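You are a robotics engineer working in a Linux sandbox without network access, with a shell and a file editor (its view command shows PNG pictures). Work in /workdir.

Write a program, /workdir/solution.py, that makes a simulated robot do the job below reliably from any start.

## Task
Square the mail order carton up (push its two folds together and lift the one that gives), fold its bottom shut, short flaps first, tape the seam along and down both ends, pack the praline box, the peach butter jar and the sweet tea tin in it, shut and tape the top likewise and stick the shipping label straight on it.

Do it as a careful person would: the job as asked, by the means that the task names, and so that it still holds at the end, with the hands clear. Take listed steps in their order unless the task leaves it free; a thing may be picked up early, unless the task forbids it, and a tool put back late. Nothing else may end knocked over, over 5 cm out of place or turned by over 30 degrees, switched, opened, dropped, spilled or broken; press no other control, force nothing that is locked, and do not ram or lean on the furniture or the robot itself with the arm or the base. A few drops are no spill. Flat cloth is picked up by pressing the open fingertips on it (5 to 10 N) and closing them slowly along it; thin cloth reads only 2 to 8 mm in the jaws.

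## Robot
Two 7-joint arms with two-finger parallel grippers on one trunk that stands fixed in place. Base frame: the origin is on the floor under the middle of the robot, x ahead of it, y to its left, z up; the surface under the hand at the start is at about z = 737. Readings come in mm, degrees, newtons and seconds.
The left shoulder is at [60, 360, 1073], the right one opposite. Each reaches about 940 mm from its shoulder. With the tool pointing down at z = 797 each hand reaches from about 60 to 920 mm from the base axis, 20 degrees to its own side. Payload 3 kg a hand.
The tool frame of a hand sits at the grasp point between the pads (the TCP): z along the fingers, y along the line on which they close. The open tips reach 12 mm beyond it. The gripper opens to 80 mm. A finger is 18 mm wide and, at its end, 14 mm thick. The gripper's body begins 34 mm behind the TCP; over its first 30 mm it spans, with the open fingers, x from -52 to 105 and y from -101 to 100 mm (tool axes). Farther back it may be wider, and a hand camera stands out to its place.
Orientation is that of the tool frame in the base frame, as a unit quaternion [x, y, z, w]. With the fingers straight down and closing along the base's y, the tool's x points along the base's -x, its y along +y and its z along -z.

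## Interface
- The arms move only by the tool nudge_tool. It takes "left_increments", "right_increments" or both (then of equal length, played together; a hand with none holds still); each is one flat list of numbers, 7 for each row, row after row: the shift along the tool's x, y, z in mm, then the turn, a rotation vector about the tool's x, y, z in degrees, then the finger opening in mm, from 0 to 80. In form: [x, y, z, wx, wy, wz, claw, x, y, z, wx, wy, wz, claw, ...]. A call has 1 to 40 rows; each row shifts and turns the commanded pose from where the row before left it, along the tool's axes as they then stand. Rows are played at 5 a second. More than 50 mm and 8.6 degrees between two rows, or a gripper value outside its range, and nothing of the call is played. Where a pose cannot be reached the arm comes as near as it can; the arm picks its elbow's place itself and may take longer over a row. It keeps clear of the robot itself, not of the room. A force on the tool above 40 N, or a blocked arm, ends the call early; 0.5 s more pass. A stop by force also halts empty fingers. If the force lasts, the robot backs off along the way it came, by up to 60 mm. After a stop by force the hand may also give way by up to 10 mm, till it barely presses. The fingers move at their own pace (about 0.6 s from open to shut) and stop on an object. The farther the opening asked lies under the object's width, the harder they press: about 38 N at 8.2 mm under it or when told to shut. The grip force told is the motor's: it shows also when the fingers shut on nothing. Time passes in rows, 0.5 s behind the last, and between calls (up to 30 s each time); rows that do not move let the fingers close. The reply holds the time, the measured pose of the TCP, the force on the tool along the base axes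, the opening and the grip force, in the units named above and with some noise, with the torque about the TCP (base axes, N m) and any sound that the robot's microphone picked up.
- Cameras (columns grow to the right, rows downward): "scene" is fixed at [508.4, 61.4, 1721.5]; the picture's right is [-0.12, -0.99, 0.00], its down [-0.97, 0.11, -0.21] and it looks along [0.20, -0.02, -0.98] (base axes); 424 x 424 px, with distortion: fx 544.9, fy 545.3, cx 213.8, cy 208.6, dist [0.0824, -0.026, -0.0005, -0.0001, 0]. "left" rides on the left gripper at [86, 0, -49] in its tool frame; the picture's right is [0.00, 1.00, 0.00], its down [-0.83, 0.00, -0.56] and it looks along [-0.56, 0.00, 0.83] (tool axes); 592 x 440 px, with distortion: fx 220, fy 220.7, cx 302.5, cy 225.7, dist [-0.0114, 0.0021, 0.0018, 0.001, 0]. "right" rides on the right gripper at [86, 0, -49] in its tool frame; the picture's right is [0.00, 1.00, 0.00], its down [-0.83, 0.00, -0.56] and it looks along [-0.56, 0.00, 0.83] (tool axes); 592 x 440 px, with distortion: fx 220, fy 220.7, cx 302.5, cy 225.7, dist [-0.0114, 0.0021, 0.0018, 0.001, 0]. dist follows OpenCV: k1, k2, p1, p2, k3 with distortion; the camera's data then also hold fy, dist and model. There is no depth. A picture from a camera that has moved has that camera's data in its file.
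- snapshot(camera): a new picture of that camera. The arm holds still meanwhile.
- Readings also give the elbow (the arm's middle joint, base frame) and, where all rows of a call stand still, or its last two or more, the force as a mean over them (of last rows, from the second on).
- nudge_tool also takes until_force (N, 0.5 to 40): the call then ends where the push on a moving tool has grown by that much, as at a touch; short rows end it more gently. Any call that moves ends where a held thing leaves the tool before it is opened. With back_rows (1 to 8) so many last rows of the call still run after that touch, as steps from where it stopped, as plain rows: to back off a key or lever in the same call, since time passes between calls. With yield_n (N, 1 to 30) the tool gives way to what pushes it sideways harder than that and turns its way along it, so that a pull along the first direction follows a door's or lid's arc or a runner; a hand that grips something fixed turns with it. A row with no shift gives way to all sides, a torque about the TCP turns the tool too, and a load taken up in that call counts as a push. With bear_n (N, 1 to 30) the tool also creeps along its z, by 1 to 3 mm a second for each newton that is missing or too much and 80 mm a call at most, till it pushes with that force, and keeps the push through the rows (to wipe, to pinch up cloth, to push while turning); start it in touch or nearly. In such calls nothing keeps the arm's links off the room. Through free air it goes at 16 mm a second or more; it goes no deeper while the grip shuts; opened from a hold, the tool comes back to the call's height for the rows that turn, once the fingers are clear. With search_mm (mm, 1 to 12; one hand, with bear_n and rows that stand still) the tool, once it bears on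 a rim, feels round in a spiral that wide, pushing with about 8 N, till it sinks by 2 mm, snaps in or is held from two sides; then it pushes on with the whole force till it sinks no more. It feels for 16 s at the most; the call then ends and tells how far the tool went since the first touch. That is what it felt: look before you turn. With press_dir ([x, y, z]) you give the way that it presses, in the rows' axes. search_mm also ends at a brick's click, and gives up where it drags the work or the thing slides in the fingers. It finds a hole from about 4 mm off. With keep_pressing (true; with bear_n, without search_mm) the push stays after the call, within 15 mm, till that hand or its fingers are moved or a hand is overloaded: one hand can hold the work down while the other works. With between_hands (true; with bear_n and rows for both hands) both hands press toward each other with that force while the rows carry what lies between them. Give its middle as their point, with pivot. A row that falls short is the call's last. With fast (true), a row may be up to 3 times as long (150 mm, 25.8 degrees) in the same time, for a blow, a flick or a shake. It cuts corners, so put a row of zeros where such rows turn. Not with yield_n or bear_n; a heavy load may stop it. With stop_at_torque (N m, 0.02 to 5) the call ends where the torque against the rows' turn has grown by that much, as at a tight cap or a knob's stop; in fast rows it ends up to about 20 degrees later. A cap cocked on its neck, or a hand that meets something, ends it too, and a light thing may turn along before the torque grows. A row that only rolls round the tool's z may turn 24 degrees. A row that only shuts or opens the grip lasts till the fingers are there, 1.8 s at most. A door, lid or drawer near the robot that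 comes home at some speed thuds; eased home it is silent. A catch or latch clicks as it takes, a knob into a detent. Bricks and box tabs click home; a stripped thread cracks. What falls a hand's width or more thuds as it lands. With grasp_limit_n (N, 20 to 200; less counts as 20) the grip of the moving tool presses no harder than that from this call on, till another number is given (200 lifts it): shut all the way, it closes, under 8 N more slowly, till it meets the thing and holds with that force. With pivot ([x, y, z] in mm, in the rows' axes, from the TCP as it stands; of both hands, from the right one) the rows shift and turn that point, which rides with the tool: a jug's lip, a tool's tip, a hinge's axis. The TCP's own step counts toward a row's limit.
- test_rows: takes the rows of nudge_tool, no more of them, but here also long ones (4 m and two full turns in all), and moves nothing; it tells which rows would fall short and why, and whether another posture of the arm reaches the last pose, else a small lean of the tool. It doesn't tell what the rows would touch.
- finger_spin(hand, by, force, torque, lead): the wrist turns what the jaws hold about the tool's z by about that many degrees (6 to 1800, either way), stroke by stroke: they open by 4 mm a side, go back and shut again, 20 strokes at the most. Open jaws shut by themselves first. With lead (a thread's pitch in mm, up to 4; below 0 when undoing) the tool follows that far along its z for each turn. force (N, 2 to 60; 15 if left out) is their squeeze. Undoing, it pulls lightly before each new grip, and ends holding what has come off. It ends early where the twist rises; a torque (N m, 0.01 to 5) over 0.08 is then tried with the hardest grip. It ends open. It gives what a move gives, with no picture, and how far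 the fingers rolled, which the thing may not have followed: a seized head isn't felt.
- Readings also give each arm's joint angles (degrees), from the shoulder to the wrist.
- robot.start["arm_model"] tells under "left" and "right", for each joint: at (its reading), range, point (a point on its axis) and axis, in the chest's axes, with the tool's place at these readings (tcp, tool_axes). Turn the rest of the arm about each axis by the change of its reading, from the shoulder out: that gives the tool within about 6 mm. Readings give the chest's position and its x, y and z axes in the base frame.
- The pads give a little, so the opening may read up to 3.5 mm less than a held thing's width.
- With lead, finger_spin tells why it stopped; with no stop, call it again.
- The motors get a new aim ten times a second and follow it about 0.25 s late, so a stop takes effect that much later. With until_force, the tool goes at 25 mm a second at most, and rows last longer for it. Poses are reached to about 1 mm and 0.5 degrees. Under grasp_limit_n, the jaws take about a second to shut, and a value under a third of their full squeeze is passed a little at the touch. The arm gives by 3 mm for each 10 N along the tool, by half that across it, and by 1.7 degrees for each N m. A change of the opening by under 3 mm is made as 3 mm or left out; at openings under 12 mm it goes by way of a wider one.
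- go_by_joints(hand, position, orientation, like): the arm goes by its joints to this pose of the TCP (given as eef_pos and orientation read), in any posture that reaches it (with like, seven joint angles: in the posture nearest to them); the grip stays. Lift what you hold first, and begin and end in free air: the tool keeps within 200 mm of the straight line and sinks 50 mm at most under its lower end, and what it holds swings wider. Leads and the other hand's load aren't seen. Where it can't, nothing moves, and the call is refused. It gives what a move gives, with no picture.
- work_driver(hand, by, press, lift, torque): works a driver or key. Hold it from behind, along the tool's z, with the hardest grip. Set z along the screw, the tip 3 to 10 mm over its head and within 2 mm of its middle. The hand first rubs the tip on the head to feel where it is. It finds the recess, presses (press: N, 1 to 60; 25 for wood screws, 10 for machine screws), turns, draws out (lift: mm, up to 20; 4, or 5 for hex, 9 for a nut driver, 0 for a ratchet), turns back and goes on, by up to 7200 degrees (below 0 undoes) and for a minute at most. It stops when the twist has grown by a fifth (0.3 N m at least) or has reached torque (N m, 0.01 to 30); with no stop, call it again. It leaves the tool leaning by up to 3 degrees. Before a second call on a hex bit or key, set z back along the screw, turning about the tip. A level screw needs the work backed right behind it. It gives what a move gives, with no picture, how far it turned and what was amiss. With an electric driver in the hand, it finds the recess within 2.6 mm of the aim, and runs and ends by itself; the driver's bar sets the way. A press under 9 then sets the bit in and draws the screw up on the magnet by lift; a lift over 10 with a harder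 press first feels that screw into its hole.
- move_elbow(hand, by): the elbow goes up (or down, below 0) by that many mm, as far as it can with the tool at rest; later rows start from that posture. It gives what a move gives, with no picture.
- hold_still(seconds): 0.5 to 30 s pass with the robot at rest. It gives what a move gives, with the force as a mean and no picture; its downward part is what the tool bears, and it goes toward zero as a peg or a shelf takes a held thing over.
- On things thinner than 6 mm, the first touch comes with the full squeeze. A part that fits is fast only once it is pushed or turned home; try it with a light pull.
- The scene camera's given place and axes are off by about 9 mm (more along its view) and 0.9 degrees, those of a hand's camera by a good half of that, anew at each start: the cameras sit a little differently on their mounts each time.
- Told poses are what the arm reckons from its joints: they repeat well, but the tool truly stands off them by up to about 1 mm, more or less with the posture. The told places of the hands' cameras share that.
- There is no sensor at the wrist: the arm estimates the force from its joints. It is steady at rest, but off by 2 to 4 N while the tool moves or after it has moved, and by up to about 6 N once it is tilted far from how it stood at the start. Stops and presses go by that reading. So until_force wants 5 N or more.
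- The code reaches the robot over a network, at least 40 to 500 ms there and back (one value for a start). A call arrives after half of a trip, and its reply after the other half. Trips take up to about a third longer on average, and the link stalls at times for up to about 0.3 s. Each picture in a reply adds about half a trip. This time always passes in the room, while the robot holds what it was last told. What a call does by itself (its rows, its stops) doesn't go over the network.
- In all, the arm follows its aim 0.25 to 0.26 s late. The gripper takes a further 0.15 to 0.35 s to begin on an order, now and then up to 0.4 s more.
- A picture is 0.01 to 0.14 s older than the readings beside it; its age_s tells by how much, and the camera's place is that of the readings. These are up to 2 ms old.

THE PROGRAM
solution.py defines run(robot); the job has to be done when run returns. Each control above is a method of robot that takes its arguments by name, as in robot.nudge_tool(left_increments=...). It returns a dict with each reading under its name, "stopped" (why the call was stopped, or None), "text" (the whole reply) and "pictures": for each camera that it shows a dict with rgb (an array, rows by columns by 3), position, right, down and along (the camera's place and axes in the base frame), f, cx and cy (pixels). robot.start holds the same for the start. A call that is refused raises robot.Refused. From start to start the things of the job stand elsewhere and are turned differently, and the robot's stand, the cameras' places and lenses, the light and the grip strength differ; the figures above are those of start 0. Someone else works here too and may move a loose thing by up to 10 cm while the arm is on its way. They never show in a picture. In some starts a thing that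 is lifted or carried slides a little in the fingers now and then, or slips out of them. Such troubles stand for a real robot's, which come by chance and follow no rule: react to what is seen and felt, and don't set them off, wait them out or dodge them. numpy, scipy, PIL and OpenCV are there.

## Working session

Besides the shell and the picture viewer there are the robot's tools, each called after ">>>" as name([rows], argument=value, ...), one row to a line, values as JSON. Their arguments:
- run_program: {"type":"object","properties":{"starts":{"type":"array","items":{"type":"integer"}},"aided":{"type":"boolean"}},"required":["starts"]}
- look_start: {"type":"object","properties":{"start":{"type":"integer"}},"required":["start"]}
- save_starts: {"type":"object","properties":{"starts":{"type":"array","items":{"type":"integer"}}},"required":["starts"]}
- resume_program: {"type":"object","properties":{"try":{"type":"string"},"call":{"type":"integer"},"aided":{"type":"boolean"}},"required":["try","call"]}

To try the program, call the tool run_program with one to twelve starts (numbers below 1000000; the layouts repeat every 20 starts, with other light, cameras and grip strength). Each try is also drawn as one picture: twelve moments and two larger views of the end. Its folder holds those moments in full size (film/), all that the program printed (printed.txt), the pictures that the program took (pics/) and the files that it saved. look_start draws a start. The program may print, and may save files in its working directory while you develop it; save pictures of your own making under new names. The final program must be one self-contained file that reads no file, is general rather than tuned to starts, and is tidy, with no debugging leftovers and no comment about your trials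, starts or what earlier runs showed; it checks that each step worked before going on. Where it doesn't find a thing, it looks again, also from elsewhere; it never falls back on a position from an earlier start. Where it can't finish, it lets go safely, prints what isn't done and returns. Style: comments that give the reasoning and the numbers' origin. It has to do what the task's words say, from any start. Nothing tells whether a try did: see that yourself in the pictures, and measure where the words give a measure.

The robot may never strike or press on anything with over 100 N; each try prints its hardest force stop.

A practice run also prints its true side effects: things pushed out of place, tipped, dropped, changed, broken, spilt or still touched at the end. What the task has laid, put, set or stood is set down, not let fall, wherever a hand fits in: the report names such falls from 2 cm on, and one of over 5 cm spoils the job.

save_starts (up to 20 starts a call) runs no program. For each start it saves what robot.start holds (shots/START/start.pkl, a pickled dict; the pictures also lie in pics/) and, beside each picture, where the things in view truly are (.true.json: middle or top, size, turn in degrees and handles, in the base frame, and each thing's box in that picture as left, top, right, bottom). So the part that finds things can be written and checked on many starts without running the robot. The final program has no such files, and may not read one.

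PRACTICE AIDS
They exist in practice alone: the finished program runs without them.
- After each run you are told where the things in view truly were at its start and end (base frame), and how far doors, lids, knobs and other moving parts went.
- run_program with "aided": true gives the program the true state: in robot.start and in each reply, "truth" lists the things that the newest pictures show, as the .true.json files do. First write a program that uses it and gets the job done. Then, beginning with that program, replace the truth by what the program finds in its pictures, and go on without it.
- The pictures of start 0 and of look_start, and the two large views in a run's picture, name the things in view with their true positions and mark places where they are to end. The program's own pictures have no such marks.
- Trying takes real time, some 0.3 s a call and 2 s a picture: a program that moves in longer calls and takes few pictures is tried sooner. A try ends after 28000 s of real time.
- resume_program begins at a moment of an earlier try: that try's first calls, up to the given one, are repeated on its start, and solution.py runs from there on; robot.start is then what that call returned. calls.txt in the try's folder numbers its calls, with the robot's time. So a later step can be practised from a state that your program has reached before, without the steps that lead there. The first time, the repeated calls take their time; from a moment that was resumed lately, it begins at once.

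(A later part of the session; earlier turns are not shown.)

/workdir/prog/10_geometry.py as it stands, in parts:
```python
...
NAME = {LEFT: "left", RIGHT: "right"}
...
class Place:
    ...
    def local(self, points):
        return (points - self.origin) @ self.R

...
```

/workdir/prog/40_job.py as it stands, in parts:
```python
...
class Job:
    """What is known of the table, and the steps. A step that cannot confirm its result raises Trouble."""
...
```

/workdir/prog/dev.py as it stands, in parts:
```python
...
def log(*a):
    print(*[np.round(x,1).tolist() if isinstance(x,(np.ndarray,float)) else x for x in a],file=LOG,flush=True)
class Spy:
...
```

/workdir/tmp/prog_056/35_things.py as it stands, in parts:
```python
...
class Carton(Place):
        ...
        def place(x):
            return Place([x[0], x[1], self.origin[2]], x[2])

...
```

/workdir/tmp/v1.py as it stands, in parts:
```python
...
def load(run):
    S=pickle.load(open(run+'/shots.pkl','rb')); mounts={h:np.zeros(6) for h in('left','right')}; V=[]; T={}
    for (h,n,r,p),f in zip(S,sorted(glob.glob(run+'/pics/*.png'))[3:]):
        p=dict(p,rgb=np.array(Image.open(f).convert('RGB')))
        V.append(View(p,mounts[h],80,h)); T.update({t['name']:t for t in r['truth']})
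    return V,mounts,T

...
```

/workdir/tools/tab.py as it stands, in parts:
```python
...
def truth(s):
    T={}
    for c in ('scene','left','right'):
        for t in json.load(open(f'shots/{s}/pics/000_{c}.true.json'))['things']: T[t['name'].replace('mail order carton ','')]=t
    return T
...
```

View /workdir/runs/082_start212/film.png

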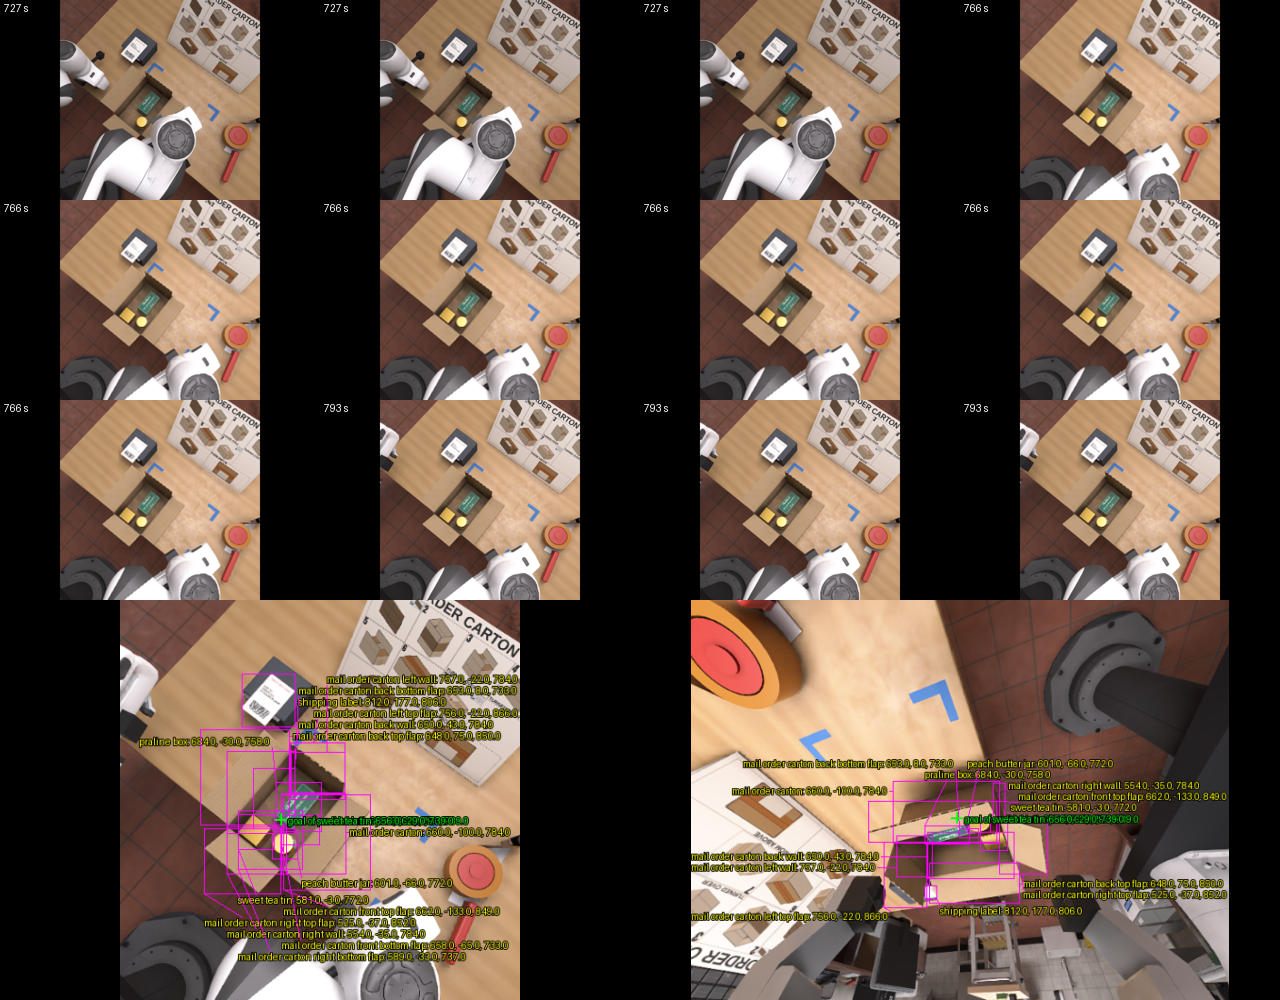

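```bash
cd /workdir && cat prog/20_arms.py; cat tools/drops.py; cat prog/dev.py | sed -n 50,137p
```

```text
# ======================================================================================
# The arms
# ======================================================================================

SHOULDER = np.array([60, 360, 1073])    # the left one
TIP = 12                                # the fingertips reach this far beyond the TCP
FINGER_HALF = 8.75                      # half a finger's width at its tip
CAMERA = np.array([86.0, 0.0, -49.0])   # a hand camera's place in its tool frame ...
CAMERA_SLANT = 34.2                     # ... and the angle between its view and the fingers
TOUCH = 10                              # a force that is safely above the error of the reading

# Two postures (the left arm's first six joints). Fingers that point forward would line up with
# the forearm under a high elbow, where the wrist locks; they need the elbow out at the side.
ELBOW_UP = (0, 20, 0, 100, 0, 60)
ELBOW_OUT = (-45, 80, 88, 120, -78, 80)

# The hand's body in the tool frame: palm, its wider back, wrist, plug, camera and its bracket.
HAND_BODY = np.vstack([part.skin() for part in (
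    block((-21, 21), (-101, 101), (-34, -55)), block((-31, 31), (-101, 101), (-55, -110)),
    block((-48, 48), (-48, 48), (-110, -200)), block((-52, -28), (-18, 18), (-48, -88)),
    block((72, 108), (-20, 20), (-44, -80)), block((28, 72), (-15, 15), (-60, -100)))])


@functools.cache
def finger_points(opening):
    """Points in the two fingers, which thicken from their tips to the palm, in the tool frame."""
    return np.array([(x * (FINGER_HALF + back / 26), side * (opening / 2 + y * (14 + 0.26 * back)), TIP - back)
                     for back in range(47) for side in BOTH for x in steps(-1, 1, 0.5) for y in steps(0, 1, 0.25)])


def hand_points(pose):
    return pose.p + np.vstack([HAND_BODY, finger_points(pose.opening)]) @ pose.R.T


def reach_left(hand, pose):
    """How far the arm is from being stretched. By the arm model the wrist's centre lies 210 mm
    behind the TCP and 88 mm off the tool's axis, and 719 mm from the shoulder at most."""
    arm, z = pose.backed(210).p - SHOULDER * [1, hand, 1], pose.R[:, 2]
    return 719 - np.linalg.norm(arm - 88 * unit(arm - z * (arm @ z)))


def wrist_roll(hand, pose):
    """About how far the last joint is from the middle of its range (163 degrees either way),
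    where the camera points outward and back."""
    arm = pose.backed(210).p - SHOULDER * [1, hand, 1]
    return wrap(hand * np.degrees(np.arctan2(pose.R[1, 0], pose.R[0, 0]) - np.arctan2(arm[1], arm[0])) - 125)


def ease(hand, pose, solids):
    """The least margin of a pose: clear of the solids, and within reach and the wrist's range.
    The last two are rough estimates and count half."""
    margin = min(reach_left(hand, pose), 163 - abs(wrist_roll(hand, pose))) / 2
    return min(margin, clearance(hand_points(pose), solids)) if margin > 0 else margin


def rolling_over(hand, start, end):
    """A path on which the wrist rolls within its range, even if the other way round is shorter."""
    middle = start.toward(end, 0.5)
    astray = (wrist_roll(hand, start) + wrist_roll(hand, end)) / 2 - wrist_roll(hand, middle)
    return [start, middle._replace(R=turn(UP, hand * astray) @ middle.R), end]


def tip_at(point, R, opening=0, edge=0):
    """The pose that brings the fingertips to a point: their middle (edge 0), their edge on the
    camera's side (1) or their other edge (-1)."""
    return Pose(point - R @ [edge * FINGER_HALF, 0, TIP], R, opening)


def leaning(place, hand, lean, pitch=0, camera=1):
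    """Fingers down, the wrist leaning to the hand's own side (lean) and toward the robot
    (pitch); the camera is on the outer side (1) or on the inner one (-1)."""
    side = hand * place.ey
    return turn(place.ey, -pitch) @ axes(slanting(-side, lean), camera * side)


def viewpoint(hand, target, azimuth, slant, distance):
    """The pose from which the hand's camera looks at the target. The azimuth of the camera runs
    from straight ahead (0) over the hand's own side to the robot (180); slant is off vertical."""
    out, tilt = heading(hand * azimuth), slant - CAMERA_SLANT
    R = axes(slanting(-out, tilt), out)
    return Pose(target + distance * (UP * cos(slant) + out * sin(slant)) - R @ CAMERA, R, 80)


class Arms:
    """Moves the hands through absolute poses, and keeps the newest readings."""

    def __init__(self, robot):
        self.robot, self.reply = robot, robot.start
        self.aim = {hand: self.pose(hand).opened(80) for hand in BOTH}     # the commanded poses
        self.mounts = {hand: np.zeros(6) for hand in BOTH}
        self.held = {}                  # the width of what each hand holds
        self.heard = ""                 # the sounds since the last move began

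    def read(self, hand, reading):
        return np.array(self.reply[f"{NAME[hand]}_{reading}"], float)

    def pose(self, hand):
        return Pose(self.read(hand, "eef_pos"), Rotation.from_quat(self.read(hand, "orientation")).as_matrix(),
                    float(self.read(hand, "grip_width")))

    def lag(self, hand):
        """How far a hand is pushed off its aim: about 1 mm for 1.8 N, and far steadier than the
        force reading."""
        return self.pose(hand).p - self.aim[hand].p

    def call(self, control, **arguments):
        """Make a call. Fingers that have closed to a third of what they held have lost it."""
        self.reply = getattr(self.robot, control)(**arguments)
        self.heard += str(self.reply.get("heard") or "")
        for hand, width in list(self.held.items()):
            lost = f"({NAME[hand]} hand): the held thing left" in str(self.reply["stopped"])
            if lost or self.pose(hand).opening < width / 3 - 0.5:
                del self.held[hand]
                self.resync()
                raise Trouble(f"it has slipped out of the {NAME[hand]} hand")

    def resync(self, hands=BOTH):
        """Count further moves from where the hands really are."""
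        self.aim = self.aim | {hand: self.pose(hand).opened(self.aim[hand].opening) for hand in hands}

    def waypoints(self, paths, step, spin):
        """Cut the hands' paths into rows of at most step mm and spin degrees, played in step."""
        paths = {hand: [path] if isinstance(path, Pose) else path for hand, path in paths.items()}
        ways = {hand: [self.aim[hand]] for hand in paths}
        for i in range(max(map(len, paths.values()))):
            legs = {hand: (ways[hand][-1], path[min(i, len(path) - 1)]) for hand, path in paths.items()}
            longest = max(max(np.linalg.norm(b.p - a.p) / step, np.linalg.norm(a.turn_to(b)) / spin)
                          for a, b in legs.values())
            n = int(longest - 1e-6) + 1
            for hand, (a, b) in legs.items():
                ways[hand] += [a.toward(b, (k + 1) / n) for k in range(n)]
        return {hand: way[1:] for hand, way in ways.items()}

    def rows(self, ways):
        """The arguments of nudge_tool that lead the hands through these poses."""
        return {f"{NAME[hand]}_increments": [float(v) for a, b in itertools.pairwise([self.aim[hand]] + way)
                                             for v in (*((b.p - a.p) @ a.R), *a.turn_to(b), b.opening)]
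                for hand, way in ways.items()}

    def move(self, paths, step=25, spin=8, **options):
        """Lead each hand through its pose or list of poses, by at most step mm and spin degrees
        a row (0.2 s). With until_force, tell whether something was touched."""
        ways, self.heard = self.waypoints(paths, step, spin), ""
        while left_over := max(map(len, ways.values())):
            played = min(left_over, 40)         # the most that one call takes
            rows = self.rows({hand: way[:played] for hand, way in ways.items()})
            aim = self.aim = self.aim | {hand: way[played - 1] for hand, way in ways.items()}
            self.call("nudge_tool", **rows, **options)
            if stopped := self.reply["stopped"]:
                self.resync()                   # a stop drops the commands of both hands
                if "left the tool" not in stopped:
                    if "until_force" in options:
                        return True
                    raise Trouble(stopped)
                # Shut fingers that come off a flap count as having lost it; the move goes on.
                played = max(0, int(re.search(r"\d+", stopped)[0]) - 2)
                ways = {hand: [aim[hand]] * left_over for hand in BOTH} | ways
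            for hand in ways:
                if any(key.startswith(f"{NAME[hand]} hand out of reach") for key in self.reply):
                    self.resync([hand])
                    raise Unreachable(f"the {NAME[hand]} hand cannot get there")
            ways = {hand: way[played:] for hand, way in ways.items()}
        return False

    def reaches(self, hand, path):
        answer = self.robot.test_rows(**self.rows(self.waypoints({hand: path}, 1000, 90)))
        return not any("fall short" in key for key in answer)

    def grip(self, hand, force, least, most):
        """Shut the fingers; tells whether they stop on something of the expected width."""
        self.move({hand: [self.aim[hand].opened(0)] * 3}, grasp_limit_n=force)
        if least < self.pose(hand).opening < most:
            self.held[hand] = self.pose(hand).opening
        return hand in self.held

    def release(self, hand, opening):
        self.held.pop(hand, None)
        self.move({hand: [self.aim[hand].opened(opening)] * 3})

    def press(self, hand, touching, depth):
        """Bear down on what lies about at this pose, so that the arm gives by depth."""
        self.move({hand: touching.raised(-depth / 2)}, 3)
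        self.move({hand: self.aim[hand].raised(self.lag(hand)[2] - depth)}, 3)

    def wait(self, seconds):
        self.call("hold_still", seconds=seconds)

    def settle(self, hands):
        """Let free hands come to rest, so that pictures are sharp and aims are true."""
        self.wait(0.5)
        self.resync(hands)

    def go_by_joints(self, hand, pose, posture):
        like = np.r_[np.multiply(posture, 3 * [hand, 1]), self.read(hand, "joint angles")[6]]
        self.call("go_by_joints", hand=NAME[hand], position=pose.p.tolist(), like=like.tolist(),
                  orientation=Rotation.from_matrix(pose.R).as_quat().tolist())
        self.resync([hand])

    def set_posture(self, hand, posture):
        """The elbow wanders off over many moves until joints meet their limits. Bring it back
        to this posture, if that can be done; the hand has to be in free air."""
        joints = hand * self.read(hand, "joint angles")
        if abs(joints[2] - posture[2]) > 25 or abs(joints[4] - posture[4]) > 110:
            with contextlib.suppress(self.robot.Refused):
                self.go_by_joints(hand, self.aim[hand], posture)

    def picture(self, hand):
        picture = self.robot.snapshot(camera=NAME[hand])["pictures"][NAME[hand]]
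        return View(picture, hand, self.pose(hand), self.mounts[hand])

    def look(self, paths):
        """Bring free hands to their viewpoints and take a picture with each."""
        if any(paths.values()):
            self.move(paths, 36, 8.4)
            for hand in paths:
                self.set_posture(hand, ELBOW_UP)
        self.settle(paths)
        return [self.picture(hand) for hand in paths]
"""drops.py START:N,N ... [+file] -> tmp/x.py"""
import sys,glob,json
T=[]; more=''
for a in sys.argv[1:]:
    if a[0]=='+': more+=open(a[1:]).read(); continue
    s,n=a.split(':'); T.append((None if s=='any' else json.load(open(glob.glob(f'/workdir/runs/07[01]_start{s}/pics/000_left.json')[0]))['position'],eval(f'[{n}]')))
open('/workdir/tmp/x.py','w').write(open('/workdir/tools/drop_src.py').read()+f'DROPS={T}\n'+more)
            s.hist.append((s.n,where,name,{k:v for k,v in r.items() if k!='pictures'}))
            return r
        return f
def run(robot):
    first,n0,state=pickle.loads(zlib.decompress(base64.b64decode(RESUME))) if RESUME else (0,0,None)
    spy=Spy(robot,n0); job=spy.job=Job(spy); shots=[]; fits=[]; stages={}
    def pk(p): return None if p is None else (type(p).__name__,{k:v for k,v in vars(p).items()})
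    def unpk(d):
        if d is None: return None
        p=object.__new__(globals()[d[0]]); vars(p).update(d[1]); return p
    things=('praline','jar','tin','gun','label'); places=('flat','edge','spot','tube','box','gun_home')
    pre=None
    if state:
        job.table_z=state['z']; job.arms.mounts=state['mounts']
        job.bare=state.get('bare')
        for k in places: setattr(job,k,unpk(state.get(k)))
        for k in things: getattr(job,k).place=unpk(state[k])
        job.on_table=[getattr(job,k) for k in state['on']]
        if 'PRE' in globals(): pre=PRE
    pic=Arms.picture
    def picture(s,hand):
        v=pic(s,hand); v.index=len(shots)
        if not MOCK: shots.append(dict(hand=hand,tool=tuple(v.tool),mount=s.mounts[hand],call=spy.n,truth=spy.now,pic=dict(position=v.told_position,right=v.told_axes[:,0],down=v.told_axes[:,1],along=v.told_axes[:,2],f=v.focal[0],fy=v.focal[1],cx=v.middle[0],cy=v.middle[1],dist=v.dist)))
        return v
    Arms.picture=picture
    def truth_of(views):
        T={}
        for v in views: T.update(shots[v.index]['truth'])
        return T
    def wrapfit(cls,name):
        old=getattr(cls,name)
        def f(s,views,*a,**k):
            t=time.time(); p,sup=old(s,views,*a,**k); T=truth_of(views); o=''
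            if cls is Carton:
                o=f"c{p.corner:.0f} {[round(x) for x in p.angles.values()]}"
                if 'inside' in T:
                    w=next((T[k]['now'] for k in('left wall','right wall') if k in T),90); mid=np.array(T['inside']['top'])+np.sign(cos(T['inside']['yaw']))*SGN*71.7*cos(w)*p.ex; e=p.local(mid)[:2]; o+=f" err{np.round(e,1).tolist()} {wrap(T['inside']['yaw']-p.yaw,180):.1f}"
                    spy.now=T; o+=' '+spy.state()
                    if CHEAT and (np.linalg.norm(e)>4 or sup<.25):
                        p=Carton(Place([*mid[:2],p.origin[2]],wrap(T['inside']['yaw'],180)),s.hinge,s.angles.values()); o+=f' CHEAT s{sup:.2f}'; sup=1
            elif cls is Tube:
                o=f"a{p.angle:.1f}"
                if 'carton' in T: o+=f" err{np.round(p.local(np.array(T['carton']['centre']))[:2],1).tolist()} {wrap(T['carton']['yaw']+90-p.yaw):.1f} wall {T.get('left wall',T.get('right wall',{})).get('now')}"
            nm=cls.__name__ if cls is not Shape else next((k for k in things if getattr(job,k).shape is s),'shape')
            if nm in things:
                t_=next((v for k_,v in T.items() if getattr(job,nm).name in k_),None)
                if t_: o=f"err{np.round(p.local(np.array(t_['centre']))[:2],1).tolist()} {wrap(t_['yaw']-p.yaw,90):.1f} tilt{t_['tilt']}"
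            log('  FIT',nm,[v.index for v in views],p.origin,float(p.yaw),f's{sup:.2f}',o,f'{time.time()-t:.1f}s')
            fits.append(dict(kind=nm,views=[v.index for v in views],guess=pk(s) if cls is not Shape else None,args=[pk(x) if isinstance(x,Place) else x for x in a],got=pk(p),sup=sup,stage=stage))
            return p,sup
        setattr(cls,name,f)
    ts=Carton.tape_support
    def tape_support(s,views):
        r={'m':1} if MOCK else ts(s,views); log('  TAPE',[v.index for v in views],[round(float(x),2) for x in r.values()]); return r
    Carton.tape_support=tape_support
    ro=roller_offset
    def ro2(v,m,a):
        r=ro(v,m,a); log('  ROLLER',v.index,r[0],f's{r[1]:.2f}'); return r
    globals()['roller_offset']=ro2
    if MOCK: MOCK(globals(),job)
    else: wrapfit(Carton,'fitted'); wrapfit(Tube,'fitted'); wrapfit(Shape,'find')
    def save(key):
        stages[key]=(stage,spy.n,dict(z=job.table_z,bare=job.bare,mounts=job.arms.mounts,on=[k for k in things if getattr(job,k) in job.on_table],**{k:pk(getattr(job,k)) for k in places},**{k:pk(getattr(job,k).place) for k in things}))
        pickle.dump(dict(stages=stages),open('dev.pkl','wb'))
    def tb(e): return [f'{x.name}:{x.lineno}' for x in traceback.extract_tb(e.__traceback__)][1:]
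    def spied(f):
        def g(job):
            try: f(job)
            except Exception as e:
                log('== TROUBLE',repr(e)[:120],tb(e))
                if 100+stage not in stages: save(100+stage)
                if MOCK: raise KeyboardInterrupt
                raise
        return g
    Job.recover=spied(Job.recover); skew=Job.label_skew
    def label_skew(s):
        x=0 if MOCK else skew(s); log('  SKEW',float(x)); return x
    Job.label_skew=label_skew
    try:
        for stage in range(first,min(LAST+1,len(STEPS)-2*bool(MOCK))):
            save(stage); task,step=STEPS[stage]
            log('== STAGE',stage,step.__name__,'call',spy.n)
            if pre and stage==first: pre(job)
            if not attempt(job,task,spied(step)): log('== GAVE UP',task); job.back_off(); break
        else: log('== DONE')
    except BaseException as e:
        log('== FAILED',repr(e)[:200],tb(e))
    pickle.dump(dict(hist=spy.hist,shots=shots,fits=fits,stages=stages,mounts=job.arms.mounts),open('dev.pkl','wb'))
```

```bash
cd /workdir && cat tools/drop_src.py; cat tools/build.py; ls runs | tail -90 | tr '\n' ' '; python - <<'E'
import pickle,glob
for d in sorted(glob.glob('/workdir/runs/06[5-9]*')+glob.glob('/workdir/runs/07*')):
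    try: s=pickle.load(open(d+'/dev.pkl','rb'))['stages']
    except Exception as e: continue
    if 12 in s: print(d.split('/')[-1],{k:v[1] for k,v in s.items() if k in(1,12)})
E
```

```text
# practice only: let the gun fall after so many rows of its carry
_ga=Spy.__getattr__
def _getattr(s,name):
    f=_ga(s,name)
    if name!='nudge_tool': return f
    def g(**k):
        D=vars(s)
        if 'drops' not in D:
            p=np.array(s.start['pictures']['left']['position']) if 'left' in s.start.get('pictures',{}) else np.zeros(3)
            D['drops']=list(next((n for q,n in DROPS if q is None or np.linalg.norm(p-q)<2),[])); D['rows']=0
        names=[x.name for x in traceback.extract_stack()]
        if RIGHT not in s.job.arms.held: D['rows']=0
        elif s.drops and ('take_gun' in names or 'lay_tape' in names) and 'right_increments' in k:
            rows=np.reshape(k['right_increments'],(-1,7)); n=s.drops[0]-s.rows; D['rows']+=len(rows)
            if n<len(rows):
                log('== DROP',s.drops.pop(0)); rows=np.vstack([rows[:n+3],np.zeros((4,7))]); rows[n:,6]=27
                f(right_increments=rows.ravel().tolist()); r=f(right_increments=[0]*14)
                return dict(r,stopped='(right hand): the held thing left')
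        return f(**k)
    return g
Spy.__getattr__=_getattr
"""build.py [final] [last=N] [cheat=1] [resume=RUN:STAGE]"""
import sys,glob,pickle,zlib,base64
A=dict(a.split('=') if '=' in a else (a,1) for a in sys.argv[1:])
src=''.join(open(f).read() for f in sorted(glob.glob('/workdir/prog/[0-9]*.py')))
if 'final' not in A:
    R=None
    if 'resume' in A:
        run,st=A['resume'].split(':'); s=pickle.load(open(f'/workdir/runs/{run}/dev.pkl','rb'))['stages'][int(st)]; s=(s[0]+(s[0]>8 and int(run[:3])<=80),*s[1:]); print('resume',run,'call',s[1]); R=base64.b64encode(zlib.compress(pickle.dumps(s))).decode()
    src+=open('/workdir/prog/dev.py').read()+f"MOCK=None; LAST={A.get('last',99)}; CHEAT={A.get('cheat',0)}; RESUME={R!r}\n"
    if 'extra' in A: src+=open(A['extra']).read()
open('/workdir/solution.py','w').write(src)
061_start89 061_start92 061_start96 061_start98 062_start100 062_start102 062_start105 062_start106 062_start110 062_start111 062_start113 062_start115 062_start118 062_start119 063_start113 064_start113 065_start113 065_start120 065_start121 065_start122 065_start123 065_start124 065_start125 065_start126 065_start127 065_start128 065_start129 065_start130 066_start127 066_start131 066_start132 066_start133 066_start134 066_start135 066_start136 066_start137 066_start138 066_start139 066_start140 066_start141 067_start136 068_start127 069_start127 070_start200 070_start201 070_start202 070_start203 070_start204 070_start205 070_start206 070_start207 070_start208 070_start209 071_start210 071_start211 071_start212 071_start213 071_start214 071_start215 071_start216 071_start217 071_start218 071_start219 072_start200 072_start201 072_start202 072_start204 072_start205 072_start206 072_start207 072_start208 072_start209 072_start210 072_start211 072_start212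 073_start200 074_start200 075_start211 076_start211 077_start211 078_start211 079_start201 079_start203 079_start206 079_start211 079_start212 079_start217 080_start211 081_start212 082_start212 065_start113 {1: 20, 12: 289}
065_start120 {1: 20, 12: 302}
065_start121 {1: 20, 12: 319}
065_start122 {1: 20, 12: 309}
065_start123 {1: 20, 12: 286}
065_start124 {1: 20, 12: 404}
065_start125 {1: 20, 12: 320}
065_start126 {1: 20, 12: 311}
065_start127 {1: 21, 12: 270}
065_start128 {1: 20, 12: 288}
065_start129 {1: 20, 12: 330}
065_start130 {1: 20, 12: 313}
066_start127 {1: 21, 12: 267}
066_start131 {1: 20, 12: 320}
066_start132 {1: 20, 12: 319}
066_start133 {1: 20, 12: 286}
066_start134 {1: 20, 12: 341}
066_start135 {1: 20, 12: 285}
066_start136 {1: 20, 12: 375}
066_start137 {1: 20, 12: 398}
066_start138 {1: 20, 12: 305}
066_start139 {1: 20, 12: 346}
066_start140 {1: 20, 12: 313}
066_start141 {1: 20, 12: 305}
068_start127 {12: 282}
069_start127 {12: 282}
072_start202 {1: 20, 12: 301}
072_start211 {1: 20, 12: 319}
072_start212 {1: 20, 12: 304}
```

```bash
cd /workdir && cat > tmp/gd.py <<'E'

# practice only: let each good fall once, somewhere on its carry
_ga=Spy.__getattr__
def _getattr(s,name):
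    f=_ga(s,name)
    if name!='nudge_tool': return f
    def g(**k):
        import sys
        D=vars(s)
        if 'rng' not in D:
            D['rng']=np.random.default_rng(int(abs(s.start['left_eef_pos'][0])*10)); D['todo']={}; D['rows']=0
        fr=sys._getframe(); good=None
        while fr:
            if fr.f_code.co_name in('pack_good','set_aside'): good=fr.f_locals['good']; kind=fr.f_code.co_name
            fr=fr.f_back
        held=[h for h,w in s.job.arms.held.items() if w>30]
        if not held: D['rows']=0
        elif good:
            key=(good.name,kind); inc=NAME[held[0]]+'_increments'
            if key not in s.todo: s.todo[key]=int(s.rng.integers(3,13)) if kind=='pack_good' else int(s.rng.integers(1,5))
            if s.todo[key] is not None and inc in k:
                rows=np.reshape(k[inc],(-1,7)); n=s.todo[key]-s.rows; D['rows']+=len(rows)
                if n<len(rows):
                    log('== DROP',key,s.todo[key]); s.todo[key]=None; rows=np.vstack([rows[:n+3],np.zeros((4,7))]); rows[n:,6]=s.job.arms.held[held[0]]+6
                    f(**{inc:rows.ravel().tolist()}); r=f(**{inc:[0]*14}); log('   at',s.job.spot.local(np.array(r[NAME[held[0]]+'_eef_pos'])))
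                    return dict(r,stopped=f'({NAME[held[0]]} hand): the held thing left')
        return f(**k)
    return g
Spy.__getattr__=_getattr
_rg=Job.recover_good
def recover_good(self,good):
    T=lambda:next(({k:v[k] for k in('centre','yaw','tilt')} for n,v in self.arms.robot.truth.items() if good.name in n),None)
    try: _rg(self,good)
    finally: log('== RECOVERED',good.name,good.place.origin,good.place.yaw,good.width,good in self.on_table,T())
Job.recover_good=recover_good
E
export OMP_NUM_THREADS=1; python tools/build.py extra=tmp/gd.py last=13; sed -n 1,66p prog/35_things.py
```

```text
# ======================================================================================
# The things of the job (sizes as measured in calibrated pictures)
# ======================================================================================

def patch(x0, x1, y0, y1, z):
    return table_grid(steps(x0, x1, 5), steps(y0, y1, 5), z).reshape(-1, 3)


def standing(length, width, height):
    return block((-length / 2, length / 2), (-width / 2, width / 2), (0, height))


class Thing:
    """Something on the table: how it looks, the room it takes, what the fingers read when they
    hold it, and where it was last seen."""

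    def __init__(self, name, shape, bodies, width, least_support):
        self.name, self.shape, self.bodies = name, shape, bodies
        self.width, self.least_support = width, least_support
        self.size = 2 * bodies[0].half
        self.place = None

    def solids(self, place=None):
        place = place or self.place
        return [body.posed(place.origin, place.R) for body in self.bodies]

    def gap(self, solids, place=None):
        """How far it is from the nearest of the solids, where it is or at another place."""
        return clearance(self.solids(place)[0].skin(), solids)


def praline_box(width=50, height=40):
    body = standing(95, width, height)
    shape = Shape([rectangle(-47.5, 47.5, -width / 2, width / 2, height)], np.arange(0, 180, 4.5),
                  [(green, patch(-40, 40, -18, 18, height - 5))], figure(body.edges(), [body]))
    return Thing("praline box", shape, [body], width=width - 3, least_support=0.35)


def tea_tin():
    can, lid = standing(47.2, 47.2, 58), block((-24.7, 24.7), (-24.7, 24.7), (58, 65))
    shape = Shape([rectangle(-24.7, 24.7, -24.7, 24.7, 65)], np.arange(0, 90, 4.5),
                  [(red, patch(-20, 20, -20, 20, 15)), (gold, patch(-20, 20, -20, 20, 65))],
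                  figure(can.edges() + lid.edges(), [can, lid]))
    return Thing("sweet tea tin", shape, [standing(51, 51, 67)], width=47, least_support=0.3)


def butter_jar():
    shape = Shape([circle(0, 0, 65, 21.5)], [0], [(gold, patch(-14, 14, -14, 14, 65))])
    return Thing("peach butter jar", shape, [standing(50, 50, 66)], width=47, least_support=0.4)


def toppled_tin():
    """On its side, with the lid toward x."""
    can, lid = block((-32.5, 25.5), (-23.6, 23.6), (1, 48)), block((25.5, 32.5), (-24.7, 24.7), (0, 49.4))
    shape = Shape([rectangle(-32.5, 25.5, -23.6, 23.6, 48), rectangle(25.5, 32.5, -24.7, 24.7, 48)],
                  np.arange(0, 360, 6), [(red, patch(-28, 20, -20, 20, 48)), (gold, patch(27, 31, -20, 20, 48))],
                  figure(can.edges() + lid.edges(), [can, lid]))
    return Thing("sweet tea tin", shape, [standing(67, 51, 51)], width=47, least_support=0.35)


def toppled_jar():
    """On its side, with the lid toward x. The rims are those of its foot, shoulder and lid."""
    rims = [[(x, y, 24 + z) for y, z, _ in circle(0, 0, 0, radius)]
            for x, radius in ((-31, 22), (10, 23), (22, 21.5), (32, 21.5))]
```

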